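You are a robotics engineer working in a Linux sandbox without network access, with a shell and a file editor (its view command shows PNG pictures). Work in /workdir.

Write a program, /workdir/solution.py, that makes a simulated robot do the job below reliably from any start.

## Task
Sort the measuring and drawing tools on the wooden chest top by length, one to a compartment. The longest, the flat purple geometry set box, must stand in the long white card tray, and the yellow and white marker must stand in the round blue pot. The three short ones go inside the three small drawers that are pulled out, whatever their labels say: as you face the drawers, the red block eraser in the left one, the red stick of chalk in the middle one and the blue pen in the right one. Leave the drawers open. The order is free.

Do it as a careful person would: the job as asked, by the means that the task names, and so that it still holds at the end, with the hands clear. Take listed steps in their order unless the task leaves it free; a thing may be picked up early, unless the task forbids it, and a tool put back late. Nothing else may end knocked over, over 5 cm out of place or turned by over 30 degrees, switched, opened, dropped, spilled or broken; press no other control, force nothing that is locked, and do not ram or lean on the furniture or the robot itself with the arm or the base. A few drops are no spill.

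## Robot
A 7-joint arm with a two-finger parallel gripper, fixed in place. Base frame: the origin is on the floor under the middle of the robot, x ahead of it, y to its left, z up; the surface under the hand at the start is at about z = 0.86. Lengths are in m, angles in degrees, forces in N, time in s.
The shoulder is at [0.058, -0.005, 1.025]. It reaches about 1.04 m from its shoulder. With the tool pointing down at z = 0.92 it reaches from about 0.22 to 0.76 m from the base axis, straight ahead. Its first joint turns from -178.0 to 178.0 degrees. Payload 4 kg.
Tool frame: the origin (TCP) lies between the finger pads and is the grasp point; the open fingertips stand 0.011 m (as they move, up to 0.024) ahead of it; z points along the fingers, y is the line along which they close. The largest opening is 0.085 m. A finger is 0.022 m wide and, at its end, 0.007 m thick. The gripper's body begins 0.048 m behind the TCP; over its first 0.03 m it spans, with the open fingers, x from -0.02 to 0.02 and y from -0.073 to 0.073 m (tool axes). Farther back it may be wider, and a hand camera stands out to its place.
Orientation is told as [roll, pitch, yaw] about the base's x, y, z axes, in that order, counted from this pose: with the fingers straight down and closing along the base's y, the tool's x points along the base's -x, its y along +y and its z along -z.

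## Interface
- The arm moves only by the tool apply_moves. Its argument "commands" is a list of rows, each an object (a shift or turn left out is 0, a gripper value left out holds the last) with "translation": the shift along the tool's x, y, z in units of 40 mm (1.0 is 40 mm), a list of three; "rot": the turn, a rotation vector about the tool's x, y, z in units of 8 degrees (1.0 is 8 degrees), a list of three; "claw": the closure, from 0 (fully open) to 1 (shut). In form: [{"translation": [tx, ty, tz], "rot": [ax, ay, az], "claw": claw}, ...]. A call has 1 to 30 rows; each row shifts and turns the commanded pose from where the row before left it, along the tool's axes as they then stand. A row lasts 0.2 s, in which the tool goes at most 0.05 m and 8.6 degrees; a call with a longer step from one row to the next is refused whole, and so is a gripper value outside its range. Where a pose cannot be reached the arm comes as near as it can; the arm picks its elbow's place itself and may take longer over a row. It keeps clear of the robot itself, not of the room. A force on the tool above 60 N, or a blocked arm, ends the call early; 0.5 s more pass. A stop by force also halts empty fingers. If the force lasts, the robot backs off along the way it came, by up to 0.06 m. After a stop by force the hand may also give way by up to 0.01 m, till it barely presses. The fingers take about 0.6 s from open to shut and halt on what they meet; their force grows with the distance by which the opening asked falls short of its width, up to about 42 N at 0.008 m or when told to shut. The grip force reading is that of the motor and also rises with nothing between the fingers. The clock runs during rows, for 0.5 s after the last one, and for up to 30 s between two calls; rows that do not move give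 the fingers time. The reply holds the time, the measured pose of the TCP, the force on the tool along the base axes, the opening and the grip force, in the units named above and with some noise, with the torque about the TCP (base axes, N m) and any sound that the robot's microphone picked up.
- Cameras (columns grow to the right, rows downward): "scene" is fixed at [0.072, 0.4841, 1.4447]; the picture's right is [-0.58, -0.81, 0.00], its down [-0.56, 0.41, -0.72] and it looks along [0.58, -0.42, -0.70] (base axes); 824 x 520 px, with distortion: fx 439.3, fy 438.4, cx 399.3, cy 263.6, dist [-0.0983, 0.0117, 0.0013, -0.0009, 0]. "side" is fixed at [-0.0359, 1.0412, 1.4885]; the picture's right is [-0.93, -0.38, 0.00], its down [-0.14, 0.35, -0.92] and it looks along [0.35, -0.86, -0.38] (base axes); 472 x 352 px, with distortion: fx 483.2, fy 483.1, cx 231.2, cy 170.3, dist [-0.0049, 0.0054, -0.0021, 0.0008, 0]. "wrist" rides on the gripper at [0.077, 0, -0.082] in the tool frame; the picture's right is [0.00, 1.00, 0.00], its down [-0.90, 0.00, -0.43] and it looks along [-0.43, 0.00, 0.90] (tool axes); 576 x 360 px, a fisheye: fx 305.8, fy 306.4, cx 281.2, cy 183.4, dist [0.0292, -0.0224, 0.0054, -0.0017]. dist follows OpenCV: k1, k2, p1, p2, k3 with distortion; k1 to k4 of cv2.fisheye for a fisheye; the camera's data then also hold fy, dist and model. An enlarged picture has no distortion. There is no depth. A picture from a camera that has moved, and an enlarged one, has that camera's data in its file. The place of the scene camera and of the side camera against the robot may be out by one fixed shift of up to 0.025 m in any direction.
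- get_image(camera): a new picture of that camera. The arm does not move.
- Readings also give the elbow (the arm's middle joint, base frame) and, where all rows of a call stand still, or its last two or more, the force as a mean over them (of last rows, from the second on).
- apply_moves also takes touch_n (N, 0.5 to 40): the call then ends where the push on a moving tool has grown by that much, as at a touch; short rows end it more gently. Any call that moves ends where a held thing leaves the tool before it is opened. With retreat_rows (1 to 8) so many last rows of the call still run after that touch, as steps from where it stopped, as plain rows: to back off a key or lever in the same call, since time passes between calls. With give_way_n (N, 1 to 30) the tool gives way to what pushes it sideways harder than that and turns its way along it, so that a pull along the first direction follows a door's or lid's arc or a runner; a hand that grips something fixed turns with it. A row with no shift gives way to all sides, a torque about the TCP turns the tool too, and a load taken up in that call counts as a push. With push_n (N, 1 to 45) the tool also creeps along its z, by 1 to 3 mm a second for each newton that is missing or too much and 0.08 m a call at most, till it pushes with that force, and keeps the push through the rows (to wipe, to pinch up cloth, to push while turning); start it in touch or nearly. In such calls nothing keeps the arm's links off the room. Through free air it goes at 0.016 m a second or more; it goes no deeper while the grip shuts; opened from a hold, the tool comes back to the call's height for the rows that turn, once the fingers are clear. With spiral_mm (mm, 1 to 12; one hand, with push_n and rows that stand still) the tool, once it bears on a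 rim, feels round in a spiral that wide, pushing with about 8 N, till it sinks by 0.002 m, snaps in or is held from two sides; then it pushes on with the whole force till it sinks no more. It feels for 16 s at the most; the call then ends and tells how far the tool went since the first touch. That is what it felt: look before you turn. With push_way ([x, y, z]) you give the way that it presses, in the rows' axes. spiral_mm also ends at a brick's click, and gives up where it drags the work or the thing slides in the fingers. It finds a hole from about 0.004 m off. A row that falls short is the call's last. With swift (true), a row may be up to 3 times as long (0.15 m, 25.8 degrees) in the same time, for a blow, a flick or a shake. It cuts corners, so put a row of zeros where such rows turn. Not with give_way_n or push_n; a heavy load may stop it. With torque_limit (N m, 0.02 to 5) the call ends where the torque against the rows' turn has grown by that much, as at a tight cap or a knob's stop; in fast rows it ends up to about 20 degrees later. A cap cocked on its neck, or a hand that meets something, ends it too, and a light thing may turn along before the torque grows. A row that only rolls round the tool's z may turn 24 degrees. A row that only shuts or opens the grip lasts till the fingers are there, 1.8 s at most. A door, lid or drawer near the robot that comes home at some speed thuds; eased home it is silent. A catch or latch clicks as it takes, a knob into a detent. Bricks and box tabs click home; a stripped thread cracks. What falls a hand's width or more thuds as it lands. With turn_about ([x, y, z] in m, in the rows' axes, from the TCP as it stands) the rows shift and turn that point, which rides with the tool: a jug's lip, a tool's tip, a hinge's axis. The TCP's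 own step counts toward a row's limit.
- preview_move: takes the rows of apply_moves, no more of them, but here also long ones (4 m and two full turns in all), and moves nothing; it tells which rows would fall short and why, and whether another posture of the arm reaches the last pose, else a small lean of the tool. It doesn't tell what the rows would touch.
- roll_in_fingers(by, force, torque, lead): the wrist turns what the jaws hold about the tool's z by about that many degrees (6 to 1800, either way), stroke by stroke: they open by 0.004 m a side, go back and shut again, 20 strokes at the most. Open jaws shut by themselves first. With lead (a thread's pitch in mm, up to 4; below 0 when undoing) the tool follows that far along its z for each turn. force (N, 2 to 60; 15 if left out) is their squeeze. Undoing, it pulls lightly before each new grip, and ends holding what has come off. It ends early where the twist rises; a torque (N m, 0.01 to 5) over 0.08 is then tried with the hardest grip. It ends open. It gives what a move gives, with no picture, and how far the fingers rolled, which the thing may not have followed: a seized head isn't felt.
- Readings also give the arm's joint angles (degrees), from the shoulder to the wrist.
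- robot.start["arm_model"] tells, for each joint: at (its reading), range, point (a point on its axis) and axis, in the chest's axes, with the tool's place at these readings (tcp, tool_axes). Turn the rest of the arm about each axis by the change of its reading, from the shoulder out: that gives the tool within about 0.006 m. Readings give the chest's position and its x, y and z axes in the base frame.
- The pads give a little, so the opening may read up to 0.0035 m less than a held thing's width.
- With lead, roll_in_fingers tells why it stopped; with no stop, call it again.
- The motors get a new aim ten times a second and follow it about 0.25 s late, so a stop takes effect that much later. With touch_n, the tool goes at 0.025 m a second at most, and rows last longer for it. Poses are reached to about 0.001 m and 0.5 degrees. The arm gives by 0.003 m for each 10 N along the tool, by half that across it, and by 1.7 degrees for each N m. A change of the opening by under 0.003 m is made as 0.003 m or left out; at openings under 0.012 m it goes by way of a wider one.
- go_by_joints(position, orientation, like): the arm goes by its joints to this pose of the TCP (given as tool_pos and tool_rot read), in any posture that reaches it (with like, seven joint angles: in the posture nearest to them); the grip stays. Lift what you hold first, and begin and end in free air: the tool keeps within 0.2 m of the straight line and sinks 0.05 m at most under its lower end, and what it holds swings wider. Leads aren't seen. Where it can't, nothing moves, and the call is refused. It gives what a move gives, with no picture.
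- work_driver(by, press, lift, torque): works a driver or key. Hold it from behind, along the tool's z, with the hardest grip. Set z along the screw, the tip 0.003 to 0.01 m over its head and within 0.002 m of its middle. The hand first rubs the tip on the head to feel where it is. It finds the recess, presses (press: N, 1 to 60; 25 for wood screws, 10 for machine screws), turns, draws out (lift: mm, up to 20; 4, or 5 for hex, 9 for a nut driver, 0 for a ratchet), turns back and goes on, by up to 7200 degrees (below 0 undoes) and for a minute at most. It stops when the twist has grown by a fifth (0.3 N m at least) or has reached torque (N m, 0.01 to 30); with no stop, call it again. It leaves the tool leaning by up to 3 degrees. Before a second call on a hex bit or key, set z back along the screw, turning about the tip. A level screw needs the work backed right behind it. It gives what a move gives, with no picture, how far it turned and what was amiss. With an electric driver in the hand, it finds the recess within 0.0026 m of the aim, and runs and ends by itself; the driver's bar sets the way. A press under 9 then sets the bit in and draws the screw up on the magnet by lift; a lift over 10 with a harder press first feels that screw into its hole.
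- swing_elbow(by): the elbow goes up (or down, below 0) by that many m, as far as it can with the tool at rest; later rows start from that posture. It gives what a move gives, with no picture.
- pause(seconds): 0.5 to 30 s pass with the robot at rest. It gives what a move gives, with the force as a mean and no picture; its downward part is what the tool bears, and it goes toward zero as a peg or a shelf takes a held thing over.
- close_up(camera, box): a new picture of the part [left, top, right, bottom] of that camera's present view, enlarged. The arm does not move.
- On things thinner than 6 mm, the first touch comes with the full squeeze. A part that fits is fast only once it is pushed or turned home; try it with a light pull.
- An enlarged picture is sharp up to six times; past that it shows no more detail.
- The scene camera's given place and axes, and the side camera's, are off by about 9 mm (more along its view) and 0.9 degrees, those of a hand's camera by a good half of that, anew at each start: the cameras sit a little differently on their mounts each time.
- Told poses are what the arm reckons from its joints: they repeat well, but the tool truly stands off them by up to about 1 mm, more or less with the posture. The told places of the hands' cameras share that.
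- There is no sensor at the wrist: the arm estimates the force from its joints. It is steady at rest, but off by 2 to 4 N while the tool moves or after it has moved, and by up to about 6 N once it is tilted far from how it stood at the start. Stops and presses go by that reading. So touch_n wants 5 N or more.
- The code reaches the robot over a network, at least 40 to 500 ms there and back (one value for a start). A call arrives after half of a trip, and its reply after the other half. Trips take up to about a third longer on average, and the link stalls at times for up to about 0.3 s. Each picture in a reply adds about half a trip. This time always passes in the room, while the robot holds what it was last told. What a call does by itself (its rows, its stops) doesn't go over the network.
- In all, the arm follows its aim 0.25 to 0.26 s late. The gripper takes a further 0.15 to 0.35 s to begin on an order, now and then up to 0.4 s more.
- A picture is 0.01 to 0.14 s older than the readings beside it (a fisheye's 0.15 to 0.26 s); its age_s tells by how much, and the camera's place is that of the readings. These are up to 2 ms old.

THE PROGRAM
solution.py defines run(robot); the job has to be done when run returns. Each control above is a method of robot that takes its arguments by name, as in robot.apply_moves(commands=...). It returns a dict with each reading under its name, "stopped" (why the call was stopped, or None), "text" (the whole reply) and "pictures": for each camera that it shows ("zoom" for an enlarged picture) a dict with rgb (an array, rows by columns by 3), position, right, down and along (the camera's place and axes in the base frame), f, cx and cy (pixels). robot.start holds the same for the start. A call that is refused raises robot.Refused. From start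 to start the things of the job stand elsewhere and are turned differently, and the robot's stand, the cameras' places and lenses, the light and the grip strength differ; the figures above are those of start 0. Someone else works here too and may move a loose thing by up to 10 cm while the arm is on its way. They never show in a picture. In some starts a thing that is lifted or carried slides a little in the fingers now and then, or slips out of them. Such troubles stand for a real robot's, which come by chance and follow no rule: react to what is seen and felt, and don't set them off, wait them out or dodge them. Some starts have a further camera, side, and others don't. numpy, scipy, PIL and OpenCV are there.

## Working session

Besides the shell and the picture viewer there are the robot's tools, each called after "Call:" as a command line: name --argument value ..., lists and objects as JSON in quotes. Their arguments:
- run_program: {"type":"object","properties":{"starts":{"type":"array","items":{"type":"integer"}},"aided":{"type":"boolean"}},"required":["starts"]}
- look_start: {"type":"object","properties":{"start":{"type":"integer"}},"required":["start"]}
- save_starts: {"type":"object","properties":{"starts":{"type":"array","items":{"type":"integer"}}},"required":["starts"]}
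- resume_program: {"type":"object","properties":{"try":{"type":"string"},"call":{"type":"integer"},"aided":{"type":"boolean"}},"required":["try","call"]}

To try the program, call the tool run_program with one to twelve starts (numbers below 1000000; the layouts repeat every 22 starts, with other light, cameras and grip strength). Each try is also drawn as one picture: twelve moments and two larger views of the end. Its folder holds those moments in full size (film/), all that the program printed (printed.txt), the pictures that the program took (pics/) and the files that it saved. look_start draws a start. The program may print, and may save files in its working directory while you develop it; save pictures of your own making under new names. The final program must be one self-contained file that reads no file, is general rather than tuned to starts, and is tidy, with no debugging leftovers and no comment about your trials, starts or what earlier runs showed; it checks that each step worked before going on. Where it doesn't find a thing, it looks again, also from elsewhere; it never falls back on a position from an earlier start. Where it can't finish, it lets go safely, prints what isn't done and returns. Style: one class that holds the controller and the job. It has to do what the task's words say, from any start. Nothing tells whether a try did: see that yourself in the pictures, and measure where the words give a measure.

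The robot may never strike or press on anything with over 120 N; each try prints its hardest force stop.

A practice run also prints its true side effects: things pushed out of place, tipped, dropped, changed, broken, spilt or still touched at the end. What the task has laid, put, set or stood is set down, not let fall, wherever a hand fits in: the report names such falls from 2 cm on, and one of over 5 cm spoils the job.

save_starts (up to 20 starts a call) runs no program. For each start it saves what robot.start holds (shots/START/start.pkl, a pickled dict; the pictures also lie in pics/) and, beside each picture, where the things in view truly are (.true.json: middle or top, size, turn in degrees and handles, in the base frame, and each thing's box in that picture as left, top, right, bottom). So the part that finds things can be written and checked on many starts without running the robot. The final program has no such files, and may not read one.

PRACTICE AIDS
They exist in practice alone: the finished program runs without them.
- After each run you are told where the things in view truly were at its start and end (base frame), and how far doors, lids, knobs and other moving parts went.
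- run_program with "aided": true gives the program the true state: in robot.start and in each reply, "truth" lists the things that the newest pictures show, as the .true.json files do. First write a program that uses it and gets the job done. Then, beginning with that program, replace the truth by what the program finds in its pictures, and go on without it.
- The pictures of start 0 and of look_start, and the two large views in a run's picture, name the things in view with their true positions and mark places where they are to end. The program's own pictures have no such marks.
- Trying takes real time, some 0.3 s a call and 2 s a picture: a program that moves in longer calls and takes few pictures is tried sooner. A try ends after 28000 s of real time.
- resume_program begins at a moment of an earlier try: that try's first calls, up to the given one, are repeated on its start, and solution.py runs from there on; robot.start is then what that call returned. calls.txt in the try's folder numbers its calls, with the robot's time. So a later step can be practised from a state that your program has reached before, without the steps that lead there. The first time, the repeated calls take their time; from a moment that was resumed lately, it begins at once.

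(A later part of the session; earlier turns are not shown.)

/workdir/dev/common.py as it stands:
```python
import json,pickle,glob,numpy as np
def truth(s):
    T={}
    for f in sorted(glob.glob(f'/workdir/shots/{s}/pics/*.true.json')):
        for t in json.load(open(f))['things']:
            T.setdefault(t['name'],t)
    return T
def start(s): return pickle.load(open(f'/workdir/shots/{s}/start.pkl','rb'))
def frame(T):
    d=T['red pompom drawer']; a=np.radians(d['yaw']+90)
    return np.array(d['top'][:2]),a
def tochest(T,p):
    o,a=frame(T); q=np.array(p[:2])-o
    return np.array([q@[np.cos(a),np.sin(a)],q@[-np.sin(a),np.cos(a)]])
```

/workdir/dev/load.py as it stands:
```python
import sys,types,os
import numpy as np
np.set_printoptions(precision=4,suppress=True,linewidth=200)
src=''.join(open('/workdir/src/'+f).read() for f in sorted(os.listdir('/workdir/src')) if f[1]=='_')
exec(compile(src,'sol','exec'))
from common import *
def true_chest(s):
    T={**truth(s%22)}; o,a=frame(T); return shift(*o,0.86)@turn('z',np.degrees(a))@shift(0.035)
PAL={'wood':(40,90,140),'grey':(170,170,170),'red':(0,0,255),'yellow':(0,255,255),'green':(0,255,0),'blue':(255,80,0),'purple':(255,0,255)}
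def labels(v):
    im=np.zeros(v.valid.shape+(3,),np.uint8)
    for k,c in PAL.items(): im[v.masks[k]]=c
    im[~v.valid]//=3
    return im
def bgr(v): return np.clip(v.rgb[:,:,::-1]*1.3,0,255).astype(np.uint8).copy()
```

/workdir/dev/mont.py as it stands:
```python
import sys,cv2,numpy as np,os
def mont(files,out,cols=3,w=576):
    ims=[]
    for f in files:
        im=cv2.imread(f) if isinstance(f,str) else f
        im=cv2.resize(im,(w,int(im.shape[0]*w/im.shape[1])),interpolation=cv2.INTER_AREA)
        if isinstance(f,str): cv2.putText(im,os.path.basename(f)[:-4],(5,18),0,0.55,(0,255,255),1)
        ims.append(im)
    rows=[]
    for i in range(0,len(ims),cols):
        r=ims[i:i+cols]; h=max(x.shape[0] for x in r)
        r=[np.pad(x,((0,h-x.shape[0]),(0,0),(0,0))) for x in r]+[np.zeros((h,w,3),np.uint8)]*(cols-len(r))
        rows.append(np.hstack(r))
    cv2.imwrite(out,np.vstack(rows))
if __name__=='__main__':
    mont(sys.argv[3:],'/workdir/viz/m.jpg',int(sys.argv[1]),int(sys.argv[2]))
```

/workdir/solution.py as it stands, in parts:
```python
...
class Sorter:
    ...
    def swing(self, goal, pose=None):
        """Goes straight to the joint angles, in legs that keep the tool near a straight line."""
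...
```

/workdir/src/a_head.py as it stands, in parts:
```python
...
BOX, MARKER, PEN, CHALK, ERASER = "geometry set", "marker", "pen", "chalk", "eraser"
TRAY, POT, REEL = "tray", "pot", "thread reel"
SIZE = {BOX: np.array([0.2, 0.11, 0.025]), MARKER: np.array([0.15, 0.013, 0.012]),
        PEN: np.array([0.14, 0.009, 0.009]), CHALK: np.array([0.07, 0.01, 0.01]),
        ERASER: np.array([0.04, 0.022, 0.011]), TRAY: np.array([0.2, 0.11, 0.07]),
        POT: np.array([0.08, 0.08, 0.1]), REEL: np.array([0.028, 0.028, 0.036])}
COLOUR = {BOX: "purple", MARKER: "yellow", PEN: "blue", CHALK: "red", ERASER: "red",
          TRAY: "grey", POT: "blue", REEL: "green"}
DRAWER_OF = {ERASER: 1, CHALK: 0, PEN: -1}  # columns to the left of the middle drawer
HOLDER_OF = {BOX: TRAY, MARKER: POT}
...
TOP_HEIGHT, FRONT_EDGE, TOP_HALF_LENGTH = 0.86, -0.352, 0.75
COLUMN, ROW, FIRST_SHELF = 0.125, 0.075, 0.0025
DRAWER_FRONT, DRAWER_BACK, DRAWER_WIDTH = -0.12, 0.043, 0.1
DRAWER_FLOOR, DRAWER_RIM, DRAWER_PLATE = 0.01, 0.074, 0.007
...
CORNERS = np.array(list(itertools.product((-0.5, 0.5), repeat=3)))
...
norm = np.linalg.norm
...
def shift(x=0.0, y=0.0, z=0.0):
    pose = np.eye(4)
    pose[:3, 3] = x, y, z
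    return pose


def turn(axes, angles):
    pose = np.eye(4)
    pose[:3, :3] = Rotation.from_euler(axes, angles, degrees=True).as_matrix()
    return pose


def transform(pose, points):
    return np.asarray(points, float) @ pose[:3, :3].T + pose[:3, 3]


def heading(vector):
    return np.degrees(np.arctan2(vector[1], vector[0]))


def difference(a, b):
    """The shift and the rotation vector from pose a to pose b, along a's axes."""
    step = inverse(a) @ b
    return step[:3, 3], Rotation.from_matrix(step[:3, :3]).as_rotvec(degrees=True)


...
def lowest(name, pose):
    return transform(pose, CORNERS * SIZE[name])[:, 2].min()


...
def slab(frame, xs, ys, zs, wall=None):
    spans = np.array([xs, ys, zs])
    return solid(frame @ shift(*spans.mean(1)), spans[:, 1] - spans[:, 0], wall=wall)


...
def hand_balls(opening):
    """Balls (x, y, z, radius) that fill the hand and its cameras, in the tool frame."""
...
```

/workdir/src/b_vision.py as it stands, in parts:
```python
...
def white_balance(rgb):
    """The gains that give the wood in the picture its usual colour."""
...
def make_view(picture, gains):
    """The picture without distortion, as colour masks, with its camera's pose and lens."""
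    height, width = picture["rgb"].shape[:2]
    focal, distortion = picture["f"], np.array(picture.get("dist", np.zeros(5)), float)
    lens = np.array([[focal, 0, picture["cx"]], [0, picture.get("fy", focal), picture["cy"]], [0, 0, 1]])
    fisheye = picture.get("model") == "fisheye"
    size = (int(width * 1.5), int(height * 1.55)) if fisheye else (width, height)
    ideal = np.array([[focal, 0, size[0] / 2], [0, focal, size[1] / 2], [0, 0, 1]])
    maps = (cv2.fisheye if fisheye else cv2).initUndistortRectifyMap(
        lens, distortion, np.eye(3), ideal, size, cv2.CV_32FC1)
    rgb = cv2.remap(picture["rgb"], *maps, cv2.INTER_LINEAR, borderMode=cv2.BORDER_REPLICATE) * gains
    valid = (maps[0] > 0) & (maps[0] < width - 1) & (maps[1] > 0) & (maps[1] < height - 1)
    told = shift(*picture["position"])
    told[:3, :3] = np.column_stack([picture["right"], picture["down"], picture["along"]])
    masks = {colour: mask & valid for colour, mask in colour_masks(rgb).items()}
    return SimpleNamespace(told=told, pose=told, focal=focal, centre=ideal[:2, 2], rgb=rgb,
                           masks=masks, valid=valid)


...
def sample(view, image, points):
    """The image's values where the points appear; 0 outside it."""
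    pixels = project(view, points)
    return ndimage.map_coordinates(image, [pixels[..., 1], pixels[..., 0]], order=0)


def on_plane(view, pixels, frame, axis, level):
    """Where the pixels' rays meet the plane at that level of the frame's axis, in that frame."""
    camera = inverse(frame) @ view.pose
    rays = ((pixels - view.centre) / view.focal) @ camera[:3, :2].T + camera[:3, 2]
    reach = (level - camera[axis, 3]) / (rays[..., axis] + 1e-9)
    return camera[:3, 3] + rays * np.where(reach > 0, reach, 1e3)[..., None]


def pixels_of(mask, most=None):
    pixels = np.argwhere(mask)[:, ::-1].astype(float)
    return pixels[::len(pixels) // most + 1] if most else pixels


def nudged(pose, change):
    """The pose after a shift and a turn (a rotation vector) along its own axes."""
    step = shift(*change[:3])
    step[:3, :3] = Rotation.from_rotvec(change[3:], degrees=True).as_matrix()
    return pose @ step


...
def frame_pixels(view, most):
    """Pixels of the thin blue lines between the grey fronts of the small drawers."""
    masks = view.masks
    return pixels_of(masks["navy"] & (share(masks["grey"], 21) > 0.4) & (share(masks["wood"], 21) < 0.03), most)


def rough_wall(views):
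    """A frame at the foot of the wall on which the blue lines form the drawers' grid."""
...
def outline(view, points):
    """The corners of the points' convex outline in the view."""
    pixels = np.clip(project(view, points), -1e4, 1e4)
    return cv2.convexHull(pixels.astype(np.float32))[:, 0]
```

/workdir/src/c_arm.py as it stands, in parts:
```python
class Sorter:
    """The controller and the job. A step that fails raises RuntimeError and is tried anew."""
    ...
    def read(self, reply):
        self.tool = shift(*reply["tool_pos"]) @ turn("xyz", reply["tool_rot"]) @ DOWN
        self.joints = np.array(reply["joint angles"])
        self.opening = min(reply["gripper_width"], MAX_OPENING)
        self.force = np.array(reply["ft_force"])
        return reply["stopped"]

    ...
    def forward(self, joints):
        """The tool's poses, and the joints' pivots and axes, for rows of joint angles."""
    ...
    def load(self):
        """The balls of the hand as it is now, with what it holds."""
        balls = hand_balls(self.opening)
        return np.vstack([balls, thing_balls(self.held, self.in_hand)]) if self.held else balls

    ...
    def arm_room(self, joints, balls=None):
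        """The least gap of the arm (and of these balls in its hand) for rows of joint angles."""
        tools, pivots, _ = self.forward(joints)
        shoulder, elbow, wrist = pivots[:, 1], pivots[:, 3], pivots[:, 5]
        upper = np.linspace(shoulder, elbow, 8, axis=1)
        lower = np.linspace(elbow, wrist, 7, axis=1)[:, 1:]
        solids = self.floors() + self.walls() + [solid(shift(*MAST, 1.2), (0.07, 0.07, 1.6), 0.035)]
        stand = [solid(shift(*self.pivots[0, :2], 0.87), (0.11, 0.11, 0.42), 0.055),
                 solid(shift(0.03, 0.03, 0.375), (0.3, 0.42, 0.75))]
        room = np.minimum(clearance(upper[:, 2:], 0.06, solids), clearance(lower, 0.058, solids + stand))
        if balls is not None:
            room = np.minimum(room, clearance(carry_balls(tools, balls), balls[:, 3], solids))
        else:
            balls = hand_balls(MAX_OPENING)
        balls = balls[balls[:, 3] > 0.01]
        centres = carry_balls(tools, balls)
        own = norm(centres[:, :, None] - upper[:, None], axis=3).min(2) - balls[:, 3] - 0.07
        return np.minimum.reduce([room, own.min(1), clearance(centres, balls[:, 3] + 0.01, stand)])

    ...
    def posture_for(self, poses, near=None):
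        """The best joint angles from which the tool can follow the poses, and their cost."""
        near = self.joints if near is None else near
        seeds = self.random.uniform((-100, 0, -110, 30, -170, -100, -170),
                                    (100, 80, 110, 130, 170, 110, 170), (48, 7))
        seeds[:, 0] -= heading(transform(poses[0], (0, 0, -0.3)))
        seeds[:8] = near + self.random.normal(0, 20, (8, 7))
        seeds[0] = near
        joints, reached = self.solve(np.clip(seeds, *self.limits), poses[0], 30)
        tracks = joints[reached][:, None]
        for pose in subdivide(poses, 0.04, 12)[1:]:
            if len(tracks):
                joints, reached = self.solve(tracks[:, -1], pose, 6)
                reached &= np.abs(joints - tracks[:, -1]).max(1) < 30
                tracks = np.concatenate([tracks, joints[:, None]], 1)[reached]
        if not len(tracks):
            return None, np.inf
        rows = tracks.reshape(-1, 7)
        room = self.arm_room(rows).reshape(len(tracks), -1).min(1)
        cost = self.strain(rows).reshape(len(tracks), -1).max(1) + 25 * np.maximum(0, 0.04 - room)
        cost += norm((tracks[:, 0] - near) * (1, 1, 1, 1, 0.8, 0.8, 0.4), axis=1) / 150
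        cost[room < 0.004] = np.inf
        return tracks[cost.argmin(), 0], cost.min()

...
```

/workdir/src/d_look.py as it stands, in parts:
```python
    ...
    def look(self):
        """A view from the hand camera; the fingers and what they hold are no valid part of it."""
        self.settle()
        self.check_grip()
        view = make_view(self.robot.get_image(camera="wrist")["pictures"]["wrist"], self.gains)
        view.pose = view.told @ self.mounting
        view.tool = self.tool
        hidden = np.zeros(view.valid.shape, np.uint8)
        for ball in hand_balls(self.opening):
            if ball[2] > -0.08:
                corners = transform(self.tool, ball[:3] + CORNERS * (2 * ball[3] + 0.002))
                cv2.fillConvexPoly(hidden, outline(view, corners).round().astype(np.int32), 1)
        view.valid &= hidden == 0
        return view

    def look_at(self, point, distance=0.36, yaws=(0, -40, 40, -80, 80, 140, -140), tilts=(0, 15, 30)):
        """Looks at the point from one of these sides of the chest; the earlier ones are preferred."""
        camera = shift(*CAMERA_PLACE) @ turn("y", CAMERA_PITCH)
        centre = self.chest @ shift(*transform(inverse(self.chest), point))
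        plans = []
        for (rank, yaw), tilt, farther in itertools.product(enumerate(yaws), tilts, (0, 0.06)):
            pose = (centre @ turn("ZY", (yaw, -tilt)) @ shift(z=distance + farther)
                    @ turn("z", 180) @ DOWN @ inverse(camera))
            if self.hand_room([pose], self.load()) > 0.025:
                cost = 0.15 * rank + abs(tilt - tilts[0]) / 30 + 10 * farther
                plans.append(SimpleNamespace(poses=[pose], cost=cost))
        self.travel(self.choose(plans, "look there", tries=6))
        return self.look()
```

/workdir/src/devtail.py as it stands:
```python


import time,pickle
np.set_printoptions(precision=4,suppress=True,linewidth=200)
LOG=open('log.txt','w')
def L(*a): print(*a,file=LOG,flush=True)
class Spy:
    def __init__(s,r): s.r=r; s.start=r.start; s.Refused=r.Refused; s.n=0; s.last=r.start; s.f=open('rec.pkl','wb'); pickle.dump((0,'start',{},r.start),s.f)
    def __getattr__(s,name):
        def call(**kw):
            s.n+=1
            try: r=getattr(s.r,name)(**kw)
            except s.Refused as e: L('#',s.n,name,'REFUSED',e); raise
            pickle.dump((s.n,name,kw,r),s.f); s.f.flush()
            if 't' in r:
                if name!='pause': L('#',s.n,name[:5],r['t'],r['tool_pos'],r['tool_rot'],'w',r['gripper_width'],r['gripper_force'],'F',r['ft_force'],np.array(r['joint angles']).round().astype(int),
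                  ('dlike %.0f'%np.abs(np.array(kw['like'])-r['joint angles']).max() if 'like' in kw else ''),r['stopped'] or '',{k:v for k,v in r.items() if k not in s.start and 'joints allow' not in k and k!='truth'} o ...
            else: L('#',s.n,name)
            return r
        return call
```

```bash
cd /workdir; ls runs; grep go_by runs/*start4/log.txt | cut -c1-200; python3 dev/mont.py 4 440 $(ls runs/*start4/pics/*wrist.png | tail -8)
```

```text
003_start0
004_start0
005_start0
006_start0
007_start0
007_start1
007_start10
007_start16
007_start17
007_start4
# 1 go_by 4.8 [0.3277, 0.4823, 1.1736] [51.8, 27.1, -12.2] w 0.0851 0.1 F [-2.7, -2.4, -4.5] [-14  26 -74  96 -24  38 120] dlike 0  
# 2 go_by 8.3 [0.2824, 0.5389, 1.1319] [-0.4, 65.6, -101.5] w 0.0851 0.0 F [-1.2, 0.6, -3.0] [ -3  32 -86 116 -59 -18  86] dlike 6  
# 5 go_by 12.1 [0.4113, 0.3963, 1.1221] [0.1, 70.4, -135.6] w 0.0851 0.0 F [-1.2, -1.2, -4.2] [-17  25 -90 131 -51 -46  58] dlike 3  
# 8 go_by 15.5 [0.584, 0.2266, 1.1321] [-0.1, 65.8, -171.1] w 0.0851 0.0 F [-2.7, -0.4, -3.5] [-23  23 -77 117 -72 -52  70] dlike 5  
# 11 go_by 22.0 [0.6958, -0.0206, 1.1329] [-0.1, 25.7, -176.3] w 0.0851 0.0 F [-0.2, -0.7, -0.3] [ -34   50  -92   60 -114  -87  153] dlike 1  
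# 14 go_by 25.9 [0.5421, 0.1376, 1.133] [0.0, 25.6, -176.0] w 0.0851 0.1 F [0.6, -1.7, -0.8] [ -33   36  -97   86 -122  -83  124] dlike 1  
# 17 go_by 29.2 [0.3987, 0.2745, 1.1328] [0.3, 25.4, -135.9] w 0.0851 0.1 F [0.5, -0.5, -1.6] [ -28   36 -111   96 -130  -78  141] dlike 1  
# 20 go_by 33.3 [0.2602, 0.4181, 1.1334] [0.3, 25.3, -135.9] w 0.0851 0.0 F [-1.1, -1.5, -0.2] [  12   30  -97   90 -127  -82  116] dlike 1  
# 23 go_by 37.6 [0.1358, 0.5476, 1.1322] [-0.1, 25.3, -135.9] w 0.0851 0.0 F [-1.2, -3.1, -0.6] [  55   35  -74   71 -121  -90  105] dlike 0  
```

View /workdir/viz/m.jpg

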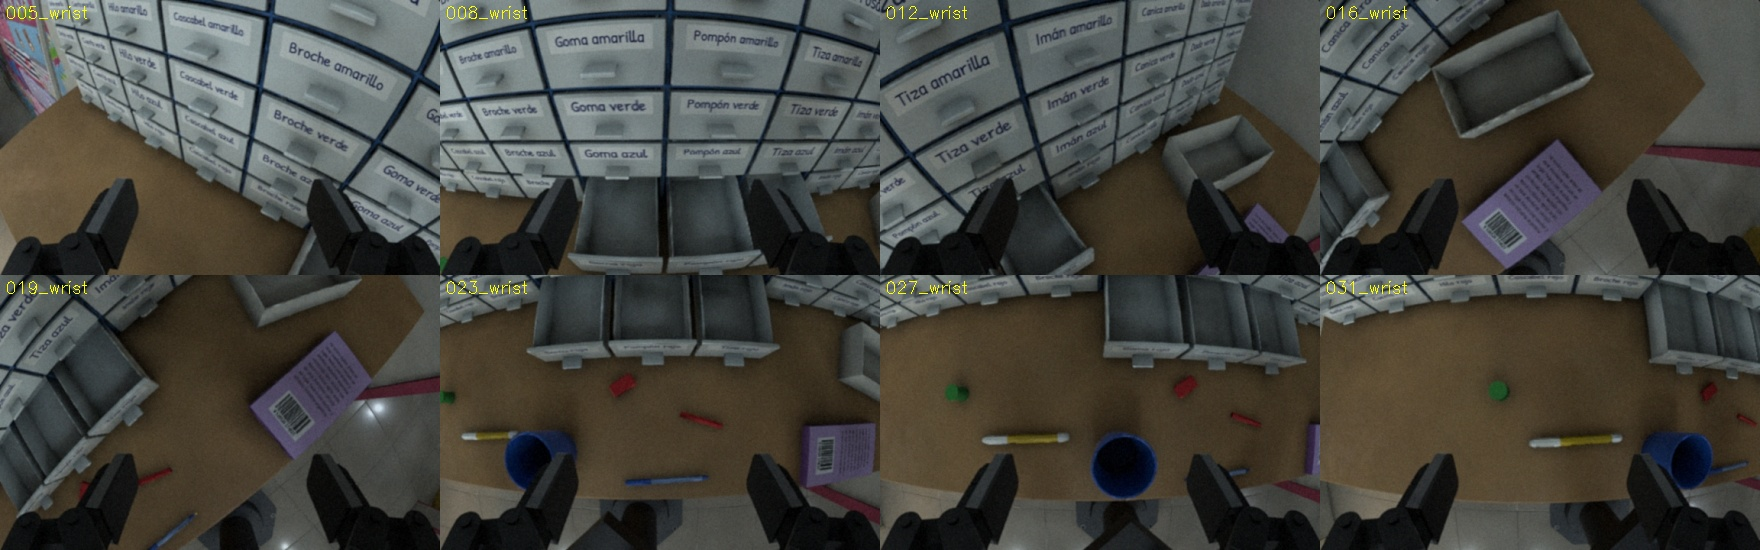

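```bash
cd /workdir/src; cat >> b_vision.py <<'E'

def off_grid(values, pitch):
    return (values + pitch / 2) % pitch - pitch / 2


def fit_wall(views, wall):
    """The wall's frame, at the middle of a column, and the hand camera's mounting error."""
    pixels = [frame_pixels(view, 2500) for view in views]
    spread = np.array([0.03, 0.1, 3, 0.004, 0.004, 0.004, 0.5, 0.5, 0.5])

    def unpack(values):
        values = values * spread
        return wall @ shift(*values[:2]) @ turn("z", values[2]), nudged(np.eye(4), values[3:])

    def misses(values):
        frame, mounting = unpack(values)
        result = []
        for view, found in zip(views, pixels):
            view.pose = view.told @ mounting
            _, y, z = on_plane(view, found, frame, 0, DRAWER_PLATE / 2).T
            across, up = off_grid(y - COLUMN / 2, COLUMN), off_grid(z - FIRST_SHELF, ROW)
            result.append(np.where(np.abs(across) < np.abs(up), across, up))
        return np.concatenate(result)

    for index, view in enumerate(views):
        points = transform(wall, on_plane(view, pixels[index], wall, 0, 0))
        pixels[index] = pixels[index][norm(points - view.pose[:3, 3], axis=1) < 0.55]
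    guesses = [np.r_[x, y, yaw, np.zeros(6)] / spread for x in np.arange(-0.015, 0.016, 0.005)
               for y in np.arange(-COLUMN / 2, COLUMN / 2, 0.005) for yaw in (-1.5, 0, 1.5)]
    values = min(guesses, key=lambda guess: np.minimum(np.abs(misses(guess)), 0.015).mean())
    for scale in (0.012, 0.008):
        values = least_squares(lambda v: np.r_[misses(v), np.tile(v, 100) * 0.002], values,
                               loss="arctan", f_scale=scale).x
    fits = np.mean(np.abs(misses(values)) < 0.005) > 0.75
    return unpack(values) if fits else None


def open_drawers(views, wall):
    """The chest's frame, from the three neighbouring fronts that stand out over the wood."""
    columns = np.arange(-5, 6) * COLUMN

    def wood_share(xs, ys, z):
        points = np.array([[(x, column + y, z) for x in xs for y in ys] for column in columns])
        points = transform(wall, points)
        wood = sum(sample(view, view.masks["wood"] & view.valid, points).sum(1) for view in views)
        seen = sum(sample(view, view.valid, points).sum(1) for view in views)
        return (wood + 1) / (seen + 2)

    beside_handle = (-0.045, -0.03, 0.03, 0.045)
    fronts = (wood_share((DRAWER_FRONT - 0.012, DRAWER_FRONT - 0.02), beside_handle, 0.005)
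              - wood_share((DRAWER_FRONT + 0.006, DRAWER_FRONT + 0.012), beside_handle, 0.005))
    bodies = 1 - wood_share((-0.09, -0.06, -0.03), (-0.04, 0, 0.04), DRAWER_FLOOR)
    scores = np.convolve(fronts + bodies / 2, np.ones(3) / 3, "same")
    return wall @ shift(y=columns[scores.argmax()]) if scores.max() > 0.9 else None

E
cd ../dev; cat >> load.py <<'E'
def rec(run):
    f=open(f'/workdir/runs/{run}/rec.pkl','rb'); R=[]
    while True:
        try: R.append(pickle.load(f))
        except EOFError: return R
class Fake:
    Refused=ValueError
    def __init__(s,st): s.start=st; s.cur=st
    def pause(s,seconds): return s.cur
    def get_image(s,camera): return s.pic
def replay_views(run,which=None):
    R=rec(run); r=Fake(R[0][3]); S=Sorter(r); V=[]
    for n,name,kw,rep in R[1:]:
        if 't' in rep: r.cur=rep
        if name=='get_image' and kw['camera']=='wrist' and (which is None or which(n,len(V))):
            r.pic=rep; v=S.look(); v.n=n; v.opening=S.opening; v.truth=rep.get('truth'); V.append(v)
    return S,V
E
python3 -c "
from load import *
import time
S=Sorter(Fake(start(0)))
S.chest=rough_wall([make_view(p,white_balance(p['rgb'])) for k,p in start(0)['pictures'].items() if k!='side'])
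S.bystanders=[slab(S.chest,(-0.4,0.3),(-1,1),(0,0.13)),slab(S.chest,(-0.06,0.3),(-1,1),(0,0.8))]
def g(**kw):
    print(S.joints,np.round(kw['like'])); q=np.linspace(S.joints,kw['like'],8); print(S.forward(q)[0][:,:3,3].T,S.arm_room(q)); raise KeyError
S.robot.go_by_joints=g
try: S.look_at(transform(S.chest,(0,0.3,0.1)),0.36,(35,),(55,40))
except KeyError: pass
for s in (1,4,10,16,17):
    S,V=replay_views(f'007_start{s}')
    for W in (V[:3],V):
        t=time.time()
        for v in W: v.pose=v.told
        w,m=fit_wall(W,rough_wall(W)); c=open_drawers(W,w)
        o,a=difference(true_chest(s),c if c is not None else w); print(s,c is None,o*1000,a[2].round(2),*difference(np.eye(4),m),round(time.time()-t,1))
"
```

```text
[ -27.1   13.6   18.5   72.    -4.3   95.1 -135.3] [-38. -13.  -6. 121. -52.  53.  21.]
[[ 0.3744  0.3957  0.4144  0.4296  0.4405  0.4469  0.4488  0.4461]
 [-0.2665 -0.2265 -0.1841 -0.1416 -0.1014 -0.0652 -0.0346 -0.0106]
 [ 1.151   1.1414  1.1372  1.1367  1.1377  1.138   1.1354  1.1279]] [0.1303 0.1396 0.1324 0.1251 0.1096 0.0838 0.0584 0.0337]
1 False [-0.7842 -1.8084  0.    ] -0.21 [ 0.0023  0.0054 -0.0049] [ 0.2037  0.0099 -0.5846] 1.4
1 False [-0.7758 -2.3521  0.    ] -0.18 [ 0.0017  0.0065 -0.0054] [ 0.4024  0.2114 -0.5393] 3.2
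4 True [ -0.8709 122.4934   0.    ] -0.28 [-0.0014  0.0038  0.0084] [ 0.0606 -0.1026 -0.0973] 1.3
4 False [-1.1366 -0.5908  0.    ] 0.02 [-0.0032  0.0045  0.0079] [ 0.1954 -0.2045 -0.2045] 3.7
10 False [-1.3895 -1.4159  0.    ] -0.54 [-0.0005  0.     -0.002 ] [ 0.0569  0.494  -0.506 ] 1.4
10 False [-0.392 -2.282  0.   ] -0.43 [-0.001  -0.0001 -0.0027] [ 0.0233  0.7134 -0.2956] 3.2
16 False [-1.3404 -0.2766  0.    ] -0.0 [-0.0014 -0.0064 -0.0094] [-0.2646  0.03   -0.0048] 1.2
16 False [-1.3637  0.5117  0.    ] 0.02 [-0.0022 -0.0059 -0.01  ] [-0.202   0.0468  0.0327] 3.3
17 True [ -0.372  125.3747   0.    ] -0.11 [0.0002 0.0014 0.0065] [ 0.3633  0.1048 -0.2947] 1.3
17 False [-0.9559  0.1396  0.    ] -0.08 [-0.      0.0025  0.0057] [ 0.521   0.1967 -0.2228] 3.8
```

```bash
cd /workdir/src; cat > t4.py <<'E'

def run(robot):
    robot=Spy(robot); s=Sorter(robot)
    s.chest=shift(0.622,-0.033,0.86)
    s.bystanders=[slab(s.chest,(-0.4,0.3),(-1,1),(0,0.13))]
    q0=s.joints.copy(); q1=np.array([-38.,-13,-6,121,-52,53,21])
    for f in (1,0.9,0.75,0.5,0.25,0.4,0.6,0.8,0.9,1,0,1):
        L(f,q0+f*(q1-q0))
        try: s.swing(q0+f*(q1-q0))
        except RuntimeError as e: pass
E
cat ?_*.py devtail.py t4.py > ../solution.py
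```

```text
(no output)
```

Call:
run_program --starts '[0]'

```text
start 0: the program ran to its end; ended at 32 s after 12 calls; force stops 0; side effects: none; picture: runs/008_start0/film.png
truly, at the start (base frame, m): geometry set middle [0.33, -0.4, 0.872], turned 0.0 degrees; display tray middle [0.511, -0.355, 0.895], turned -134.0 degrees; red chalk middle [0.425, -0.152, 0.865], turned 63.0 degrees; red pompom drawer top [0.587, -0.033, 0.871], turned -90.0 degrees; red eraser middle [0.4, -0.011, 0.865], turned -18.0 degrees; red eraser drawer top [0.587, 0.092, 0.871], turned -90.0 degrees; marker middle [0.399, 0.205, 0.866], turned -80.0 degrees; blue pen pot middle [0.413, 0.315, 0.91], turned 44.0 degrees; blue pen middle [0.323, -0.061, 0.864], turned -98.0 degrees; red chalk drawer top [0.587, -0.158, 0.871], turned -90.0 degrees; pink magnet drawer middle [0.684, -0.283, 1.188], slid to 0.0 (shut 0.0, open 0.12); yellow magnet drawer middle [0.684, -0.283, 1.113], slid to 0.0 (shut 0.0, open 0.12); white magnet drawer middle [0.684, -0.283, 1.263], slid to 0.0 (shut 0.0, open 0.12); green magnet drawer middle [0.684, -0.283, 1.038], slid to 0.0 (shut 0.0, open 0.12); pink chalk drawer middle [0.684, -0.158, 1.188], slid to 0.0 (shut 0.0, open 0.12); yellow chalk drawer middle [0.684, -0.158, 1.113], slid to 0.0 (shut 0.0, open 0.12)
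truly, at the end (base frame, m): geometry set middle [0.33, -0.4, 0.872], turned 0.0 degrees; display tray middle [0.511, -0.355, 0.895], turned -134.0 degrees; red chalk middle [0.425, -0.152, 0.865], turned 63.0 degrees; red pompom drawer top [0.587, -0.033, 0.871], turned -90.0 degrees; red eraser middle [0.4, -0.011, 0.865], turned -18.0 degrees; red eraser drawer top [0.587, 0.092, 0.871], turned -90.0 degrees; marker middle [0.399, 0.205, 0.866], turned -80.0 degrees; blue pen pot middle [0.413, 0.315, 0.91], turned 44.0 degrees; blue pen middle [0.323, -0.061, 0.864], turned -98.0 degrees; red chalk drawer top [0.587, -0.158, 0.871], turned -90.0 degrees; pink magnet drawer middle [0.684, -0.283, 1.188], slid to 0.0 (shut 0.0, open 0.12); yellow magnet drawer middle [0.684, -0.283, 1.113], slid to 0.0 (shut 0.0, open 0.12); white magnet drawer middle [0.684, -0.283, 1.263], slid to 0.0 (shut 0.0, open 0.12); green magnet drawer middle [0.684, -0.283, 1.038], slid to 0.0 (shut 0.0, open 0.12); pink chalk drawer middle [0.684, -0.158, 1.188], slid to 0.0 (shut 0.0, open 0.12); yellow chalk drawer middle [0.684, -0.158, 1.113], slid to 0.0 (shut 0.0, open 0.12)
truly, parts that move: pink magnet drawer slides from 0 (shut) to 120 (open) mm: 0 at the start, 0 to 0 on the way, 0 at the end; yellow magnet drawer slides from 0 (shut) to 120 (open) mm: 0 at the start, 0 to 0 on the way, 0 at the end; white magnet drawer slides from 0 (shut) to 120 (open) mm: 0 at the start, 0 to 0 on the way, 0 at the end; green magnet drawer slides from 0 (shut) to 120 (open) mm: 0 at the start, 0 to 0 on the way, 0 at the end; pink chalk drawer slides from 0 (shut) to 120 (open) mm: 0 at the start, 0 to 0 on the way, 0 at the end; yellow chalk drawer slides from 0 (shut) to 120 (open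) mm: 0 at the start, 0 to 0 on the way, 0 at the end; yellow pompom drawer slides from 0 (shut) to 120 (open) mm: 0 at the start, 0 to 0 on the way, 0 at the end; pink pompom drawer slides from 0 (shut) to 120 (open) mm: 0 at the start, 0 to 0 on the way, 0 at the end
```

```bash
cd /workdir; cut -c1-170 runs/008_start0/log.txt
```

```text
1 [-38. -13.  -6. 121. -52.  53.  21.]
# 1 go_by_joints REFUSED it found no way there; nothing moved
0.9 [-36.91 -10.34  -3.55 116.1  -47.23  57.21   5.37]
# 2 go_by 7.9 [0.4501, -0.0255, 1.1356] [-44.3, 11.0, 126.9] w 0.0853 0.0 F [-0.7, 3.0, 0.7] [-33 -10   0 116 -47  57   5] dlike 4  
0.75 [-35.275  -6.35    0.125 108.75  -40.075  63.525 -18.075]
# 3 go_by 9.8 [0.4494, -0.056, 1.1389] [-40.1, -3.4, 113.7] w 0.0853 0.0 F [-1.8, 2.8, -0.3] [-36  -6  -1 109 -40  63 -18] dlike 1  
0.5 [-32.55   0.3    6.25  96.5  -28.15  74.05 -57.15]
# 4 go_by 12.6 [0.4365, -0.1203, 1.1377] [-22.5, -18.7, 82.3] w 0.0853 0.0 F [-1.1, 2.2, 0.9] [-38   0   0  96 -28  74 -57] dlike 6  
0.25 [-29.825   6.95   12.375  84.25  -16.225  84.575 -96.225]
# 5 go_by 15.3 [0.4108, -0.1945, 1.1378] [-2.9, -15.1, 41.2] w 0.0853 0.0 F [-0.5, 1.4, 0.7] [-32   7  10  84 -16  84 -96] dlike 2  
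0.4 [-31.46   2.96   8.7   91.6  -23.38  78.26 -72.78]
# 6 go_by 17.3 [0.4282, -0.1492, 1.1368] [-13.4, -19.6, 66.2] w 0.0853 0.1 F [-0.5, 2.0, 1.6] [-32   3   8  92 -23  78 -73] dlike 1  
0.6 [-33.64  -2.36   3.8  101.4  -32.92  69.84 -41.52]
# 7 go_by 19.6 [0.4431, -0.093, 1.1387] [-30.8, -14.5, 96.6] w 0.0853 0.2 F [-1.3, 2.2, 1.5] [-31  -3   6 102 -33  70 -42] dlike 3  
0.8 [-35.82  -7.68  -1.1  111.2  -42.46  61.42 -10.26]
# 8 go_by 21.9 [0.45, -0.0456, 1.138] [-42.1, 0.9, 118.3] w 0.0853 0.0 F [-0.9, 1.7, 0.0] [-33  -8   1 111 -42  61 -11] dlike 2  
0.9 [-36.91 -10.34  -3.55 116.1  -47.23  57.21   5.37]
# 9 go_by 23.5 [0.45, -0.0248, 1.1356] [-44.4, 11.1, 126.9] w 0.0853 0.1 F [-0.7, 2.3, 0.1] [-34 -10  -2 116 -47  57   5] dlike 3  
1 [-38. -13.  -6. 121. -52.  53.  21.]
# 10 go_by_joints REFUSED it found no way there; nothing moved
0 [ -27.1   13.6   18.5   72.    -4.3   95.1 -135.3]
# 11 go_by 31.4 [0.3747, -0.2663, 1.1513] [0.0, 0.0, -0.1] w 0.0853 0.0 F [0.5, 0.6, 1.6] [ -26   14   20   72   -5   95 -135] dlike 2  
1 [-38. -13.  -6. 121. -52.  53.  21.]
# 12 go_by_joints REFUSED it found no way there; nothing moved
```

```bash
cd /workdir/src; cat >> b_vision.py <<'E'

def hull_points(name, length=None):
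    """Points whose convex hull is the thing's shape, in its own frame."""
    size = SIZE[name] if length is None else np.r_[length, SIZE[name][1:]]
    if name in (BOX, TRAY, ERASER):
        return CORNERS * size
    angles = np.linspace(0, 2 * np.pi, 16, endpoint=False)
    drum = np.array([(np.cos(angle), np.sin(angle), end) for angle in angles for end in (-1, 1)]) / 2
    return (drum if name in (POT, REEL) else drum[:, ::-1]) * size


def own_mask(name, view):
    """The pixels that could belong to the thing."""
    masks = view.masks
    if name not in masks:
        own = masks[COLOUR[name]]
        if name in (PEN, MARKER):
            broad = cv2.morphologyEx((~masks["wood"]).astype(np.uint8), cv2.MORPH_OPEN, np.ones((33, 33)))
            own = ndimage.binary_propagation(own, mask=own | (~masks["wood"] & ~masks["red"] & (broad == 0)))
        elif name in (BOX, POT):
            own = ndimage.binary_fill_holes(ndimage.binary_opening(own, iterations=2))
        masks[name] = own
    return masks[name]


def running_sum(image):
    """Sums along the rows, from which sum_inside reads."""
    return np.pad(cv2.GaussianBlur(image.astype(np.float32), (0, 0), 1.0), 1).cumsum(1)


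def sum_inside(polygon, sums):
    """The sum of an image over a convex polygon, given its running sum."""
    top, bottom = np.clip([polygon[:, 1].min(), polygon[:, 1].max()], -1, len(sums))
    count = int(bottom - top) + 1
    rows = (top + (np.arange(count) + 0.5) * (bottom - top) / count)[:, None]
    (x0, y0), (x1, y1) = polygon.T, np.roll(polygon, 1, axis=0).T
    crossings = x0 + (rows - y0) * (x1 - x0) / (y1 - y0 + 1e-9)
    crossed = (rows - y0) * (rows - y1) < 0
    left = np.where(crossed, crossings, 1e4).min(1)
    right = np.maximum(left, np.where(crossed, crossings, -1e4).max(1))
    ends = ndimage.map_coordinates(sums, [np.tile(rows[:, 0], 2) + 1, np.r_[left, right] + 0.5],
                                   order=1, mode="nearest")
    return (ends[count:] - ends[:count]).sum() * (bottom - top) / count


def support(name, view, points):
    """How much of the outline is filled by the thing's colour, less what speaks against it."""
    if name not in view.sums:
        against = np.where(view.masks["wood"], 1.0, 0.0 if name == TRAY else 0.4) * view.valid
        view.sums[name] = running_sum(np.where(own_mask(name, view), 1.0, -against))
    return sum_inside(outline(view, points), view.sums[name])


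def stencil(view, points, grow=0):
    """The mask of the points' outline, grown by that many pixels."""
    image = np.zeros(view.valid.shape, np.uint8)
    polygon = outline(view, points).round().astype(np.int32)
    cv2.fillConvexPoly(image, polygon, 1)
    if grow:
        cv2.polylines(image, [polygon], True, int(grow > 0), 2 * abs(grow) - 1)
    return image > 0


def likeness(name, view, points):
    """Near 1 where the thing's colour fills the whole outline and ends with it."""
    inner = stencil(view, points, -1)
    ring = stencil(view, points, 7) & ~stencil(view, points, 3)
    own = own_mask(name, view)
    if inner.sum() < 20:
        return 0.0
    in_view = min(1.0, stencil(view, points).sum() / cv2.contourArea(outline(view, points)))
    return own[inner].mean() * in_view - own[ring].sum() / max(ring.sum(), 1)


def fit_pose(name, views, posed, steps, shape=None, stiffness=0.0):
    """The best-supported pose among posed(values); steps is the scale of the values."""
    shape = hull_points(name) if shape is None else shape
    values = np.zeros(len(steps))

    def cost(values):
        points = transform(posed(values * steps), shape)
        return stiffness * values @ values - sum(support(name, view, points) for view in views)

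    for size in (1.0, -0.5):
        simplex = values + np.vstack([np.zeros(len(steps)), size * np.eye(len(steps))])
        values = minimize(cost, values, method="Nelder-Mead",
                          options={"initial_simplex": simplex, "xatol": 0.02, "fatol": 0.5}).x
    return posed(values * steps)


def fit_level(name, views, pose):
    """Fits a pose by shifting and turning it on the level."""
    def posed(values):
        return shift(*pose[:3, 3]) @ shift(*values[:2]) @ turn("z", values[2]) @ shift(*-pose[:3, 3]) @ pose
    return fit_pose(name, views, posed, np.array([0.006, 0.006, 6]))


def blobs(mask, least):
    """The pixels of the mask's biggest patches."""
    count, labels, stats, _ = cv2.connectedComponentsWithStats(mask.astype(np.uint8))
    order = 1 + np.argsort(-stats[1:, cv2.CC_STAT_AREA])[:8]
    return [pixels_of(labels == index, 1500) for index in order if stats[index, cv2.CC_STAT_AREA] >= least]

E
python3 - <<'E'
t=open('b_vision.py').read()
t=t.replace("masks=masks, valid=valid)","masks=masks, valid=valid, sums={})").replace("    count, labels, stats, _ = cv2","    _, labels, stats, _ = cv2")
open('b_vision.py','w').write(t)
t=open('c_arm.py').read()
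t=t.replace("seeds[:, 0] -= heading","seeds[:, 0] += heading").replace("(0.07, 0.07, 1.6), 0.035)]","(0.16, 0.16, 1.6), 0.08)]")
open('c_arm.py','w').write(t)
t=open('d_look.py').read()
a=t.index("        hidden = np.zeros"); b=t.index("    def look_at")
t=t[:a]+'''        for ball in hand_balls(self.opening):
            if ball[2] > -0.08:
                view.valid &= ~stencil(view, transform(self.tool, ball[:3] + CORNERS * (2 * ball[3] + 0.002)))
        return view

'''+t[b:]+'''
    def on_top(self, points):
        """Whether points in the chest's frame lie over its free top or an open drawer."""
        x, y = points[..., 0], np.abs(points[..., 1])
        back = np.where((y < 1.5 * COLUMN) & (points[..., 2] < DRAWER_RIM - 0.02), DRAWER_BACK, -0.005)
        return (x > FRONT_EDGE - 0.01) & (x < back) & (y < TOP_HALF_LENGTH)

    def mark_tray(self, view):
        """The tray is the grey that stands over the chest's top and is no drawer."""
        grey = view.masks["grey"] & view.valid
        x, y, _ = on_plane(view, pixels_of(grey), self.chest, 2, 0).T
        grey[grey] = (x > FRONT_EDGE + 0.005) & (x < -0.012) & (np.abs(y) < TOP_HALF_LENGTH - 0.01)
        drawers = CORNERS * (-DRAWER_FRONT + 0.01, 3 * COLUMN, DRAWER_RIM) + (DRAWER_FRONT / 2, 0, DRAWER_RIM / 2)
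        grey &= ~stencil(view, transform(self.chest, drawers), 2)
        view.masks[TRAY] = ndimage.binary_opening(ndimage.binary_closing(grey, iterations=3), iterations=4)

    def resting_guesses(self, name, view):
        """Poses in which the thing could rest where the view shows its colour."""
        size = SIZE[name]
        if name == TRAY:
            self.mark_tray(view)
        for pixels in blobs(own_mask(name, view), 1500 if name in (BOX, TRAY, POT) else 80):
            for stance in (np.eye(4), turn("y", -90), turn("x", 90))[:3 if name == BOX else 1]:
                height = -lowest(name, stance)
                points = on_plane(view, pixels, self.chest, 2, height)
                x, y, _ = points.mean(0)
                if name in THIN and x > DRAWER_FRONT and abs(y) < 1.5 * COLUMN:
                    points = on_plane(view, pixels, self.chest, 2, height + DRAWER_FLOOR)
                middle = self.chest @ shift(*points.mean(0))
                if not self.on_top(points.mean(0)):
                    continue
                if name in THIN:
                    along = heading(np.linalg.eigh(np.cov(points[:, :2].T))[1][:, 1])
                    poses = [middle @ turn("z", along) @ shift(x) for x in np.linspace(-0.4, 0.4, 9) * size[0]]
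                elif name in (BOX, TRAY):
                    offsets = np.linspace(-0.05, 0.05, 5 if name == TRAY else 3)
                    poses = [middle @ shift(x, y) @ turn("z", yaw) @ stance
                             for x in offsets for y in offsets for yaw in range(0, 180, 15)]
                else:
                    poses = [middle]
                shape = hull_points(name)
                yield max(poses, key=lambda pose: support(name, view, transform(pose, shape)))

    def resting_pose(self, name, views):
        """The pose of the thing if the views show it lying or standing level, else None."""
        shape, guesses = hull_points(name), []
        for view in views:
            for pose in self.resting_guesses(name, view):
                if likeness(name, view, transform(pose, shape)) > 0.15:
                    pose = fit_level(name, [view], pose)
                    guesses.append((likeness(name, view, transform(pose, shape)), pose))
        least = 0.35 if name == TRAY else 0.55
        for score, pose in sorted(guesses, key=lambda guess: -guess[0]):
            if score > least:
                good = [view for view in views if likeness(name, view, transform(pose, shape)) > least]
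                pose = fit_level(name, good, pose)
                if not any(is_absent(name, view, pose) for view in views):
                    return pose
        return None
'''
open('d_look.py','w').write(t)
t=open('a_head.py').read()
t=t.replace("DRAWER_OF =","THIN = (ERASER, CHALK, PEN, MARKER)\nDRAWER_OF =")
open('a_head.py','w').write(t)
E
cat >> b_vision.py <<'E'

def is_absent(name, view, pose):
    """Whether the view shows bare wood where the thing should be."""
    inner = stencil(view, transform(pose, hull_points(name)), -2) & view.valid
    bare = (view.masks["wood"] & inner).sum()
    return bare > max(80, inner.sum() * (0.6 if name in THIN or name == REEL else 0.07))

E
cd ../dev; cat >> load.py <<'E'
NAMES={BOX:'geometry set',TRAY:'display tray',POT:'blue pen pot',PEN:'blue pen',CHALK:'red chalk',ERASER:'red eraser',MARKER:'marker',REEL:'green thread reel'}
def err(name,pose,T):
    t=T.get(NAMES[name])
    if pose is None: return 'NONE'
    if t is None: return '?'
    e=(pose[:3,3]-t['centre'])*1000; a=(heading(pose[:3,0])-t['yaw']-(0 if name==TRAY else 90)+90)%180-90
    return '%.1f,%.1f,%.1f'%tuple(e)+('' if name in (POT,REEL) else '/%.0f'%a)
E
python3 -c "
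from load import *
import time
for s in (1,4,10,16,17):
    S,V=replay_views(f'007_start{s}'); T=truth(s)
    w,m=fit_wall(V,rough_wall(V)); S.chest=open_drawers(V,w)
    t=time.time()
    print(s,[(n[:4],err(n,S.resting_pose(n,V[3:]),T)) for n in NAMES],round(time.time()-t,1))
    if s in (1,4):
      for n in NAMES:
        r=[]
        for v in V:
            p=S.resting_pose(n,[v])
            if p is not None: r.append(err(n,p,T)+' q%.2f'%likeness(n,v,transform(p,hull_points(n))))
        print('   ',n,r)
"
```

```text
1 [('geom', '1.1,-1.9,0.5/-0'), ('tray', '2.5,-1.9,-0.0/-0'), ('pot', '2.6,0.4,-0.0'), ('pen', '-2.9,0.6,0.5/-1'), ('chal', '2.3,-0.7,-0.0/-1'), ('eras', '2.0,-0.6,0.5/-0'), ('mark', '0.2,-0.1,-0.0/-1'), ('thre', '2.0,0.6,-0.0')] 2.3
    geometry set ['1.1,-1.8,0.5/-0 q1.00', '0.9,-0.8,0.5/-0 q0.85', '1.5,-2.8,0.5/-0 q1.00']
    tray ['0.4,-4.4,-0.0/-1 q0.40', '-0.1,-2.5,-0.0/-0 q0.87', '1.0,-1.8,-0.0/0 q0.72', '2.6,-1.1,-0.0/-0 q0.95', '3.9,-3.1,-0.0/-1 q0.91']
    pot ['1.1,1.2,-0.0 q0.67', '1.7,1.8,-0.0 q0.93', '1.7,1.9,-0.0 q0.93', '3.7,-0.7,-0.0 q0.96']
    pen ['0.2,1.6,0.5/0 q0.89', '-1.7,1.1,0.5/-0 q0.99', '-4.1,0.6,0.5/-0 q0.84', '-0.7,-3.5,0.5/-1 q0.98']
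    chalk ['1.8,0.8,-0.0/0 q1.00', '1.4,0.7,-0.0/-0 q0.99', '1.8,-1.2,-0.0/1 q0.99', '3.5,-3.7,-0.0/-0 q1.00']
    eraser ['3.1,0.2,0.5/1 q0.90', '1.6,-0.1,0.5/0 q0.97', '1.3,-1.0,0.5/-0 q0.99', '2.4,-3.6,0.5/0 q0.94']
    marker ['-0.7,-0.6,-0.0/1 q0.89', '0.4,0.8,-0.0/-1 q0.94', '1.4,0.4,-0.0/-1 q0.97']
    thread reel ['2.1,0.5,-0.0 q0.97', '1.9,0.7,-0.0 q0.98']
4 [('geom', '0.8,-1.3,0.5/-0'), ('tray', '1.2,-1.3,-0.0/0'), ('pot', '-0.0,-1.4,-0.0'), ('pen', '-4.3,3.4,0.5/-1'), ('chal', '0.9,-0.7,-0.0/-0'), ('eras', '2.0,-0.6,0.5/0'), ('mark', '1.3,-0.5,-0.0/0'), ('thre', '?')] 2.0
    geometry set ['1.2,-0.6,0.5/0 q1.00', '0.9,-1.4,0.5/-0 q1.00', '0.7,-1.9,0.5/-0 q0.99']
    tray ['1.4,-2.2,-0.0/-0 q0.87', '1.1,-0.3,-0.0/0 q0.99', '1.2,-2.3,-0.0/0 q0.44']
    pot ['-1.3,0.5,-0.0 q0.62', '0.0,-1.1,-0.0 q0.95', '0.7,-4.6,-0.0 q0.85']
    pen ['-4.1,4.6,0.5/-0 q0.76', '-2.1,1.7,0.5/-0 q0.99']
    chalk ['0.3,1.2,-0.0/1 q0.87', '0.8,0.0,-0.0/0 q0.98', '0.9,-1.4,-0.0/0 q0.99', '1.3,-1.5,-0.0/-0 q0.98']
    eraser ['1.7,0.3,0.5/-0 q0.99', '1.9,-0.5,0.5/2 q0.97', '2.4,-1.8,0.5/-1 q0.95']
    marker ['2.0,-0.2,-0.0/1 q0.83', '1.5,-0.2,-0.0/-0 q0.99', '1.0,-0.8,-0.0/0 q1.00']
    thread reel ['? q0.69', '? q0.97', '? q0.99']
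10 [('geom', '-1.4,-0.4,0.5/-0'), ('tray', '-0.8,-2.1,-0.0/-0'), ('pot', '1.8,-0.0,-0.0'), ('pen', '0.3,-0.7,0.5/-0'), ('chal', '-0.5,-1.1,-0.0/-0'), ('eras', '-0.0,-1.3,0.5/1'), ('mark', '0.7,-1.1,-0.0/-0'), ('thre', '?')] 2.1
16 [('geom', '-0.7,1.0,0.5/0'), ('tray', '-0.5,1.0,-0.0/-1'), ('pot', '-1.7,0.3,-0.0'), ('pen', '-0.4,3.2,0.5/0'), ('chal', '-0.0,0.6,-0.0/1'), ('eras', '-0.4,1.5,0.5/-2'), ('mark', '-1.5,1.0,-0.0/-0'), ('thre', '?')] 2.1
17 [('geom', '0.1,-2.1,0.5/0'), ('tray', '-0.3,-1.0,-0.0/0'), ('pot', '1.4,0.3,-0.0'), ('pen', '-4.1,0.6,0.5/-0'), ('chal', '1.8,-2.0,-0.0/0'), ('eras', '0.7,-1.4,0.5/1'), ('mark', '0.4,-0.8,-0.0/-1'), ('thre', '?')] 1.9
```

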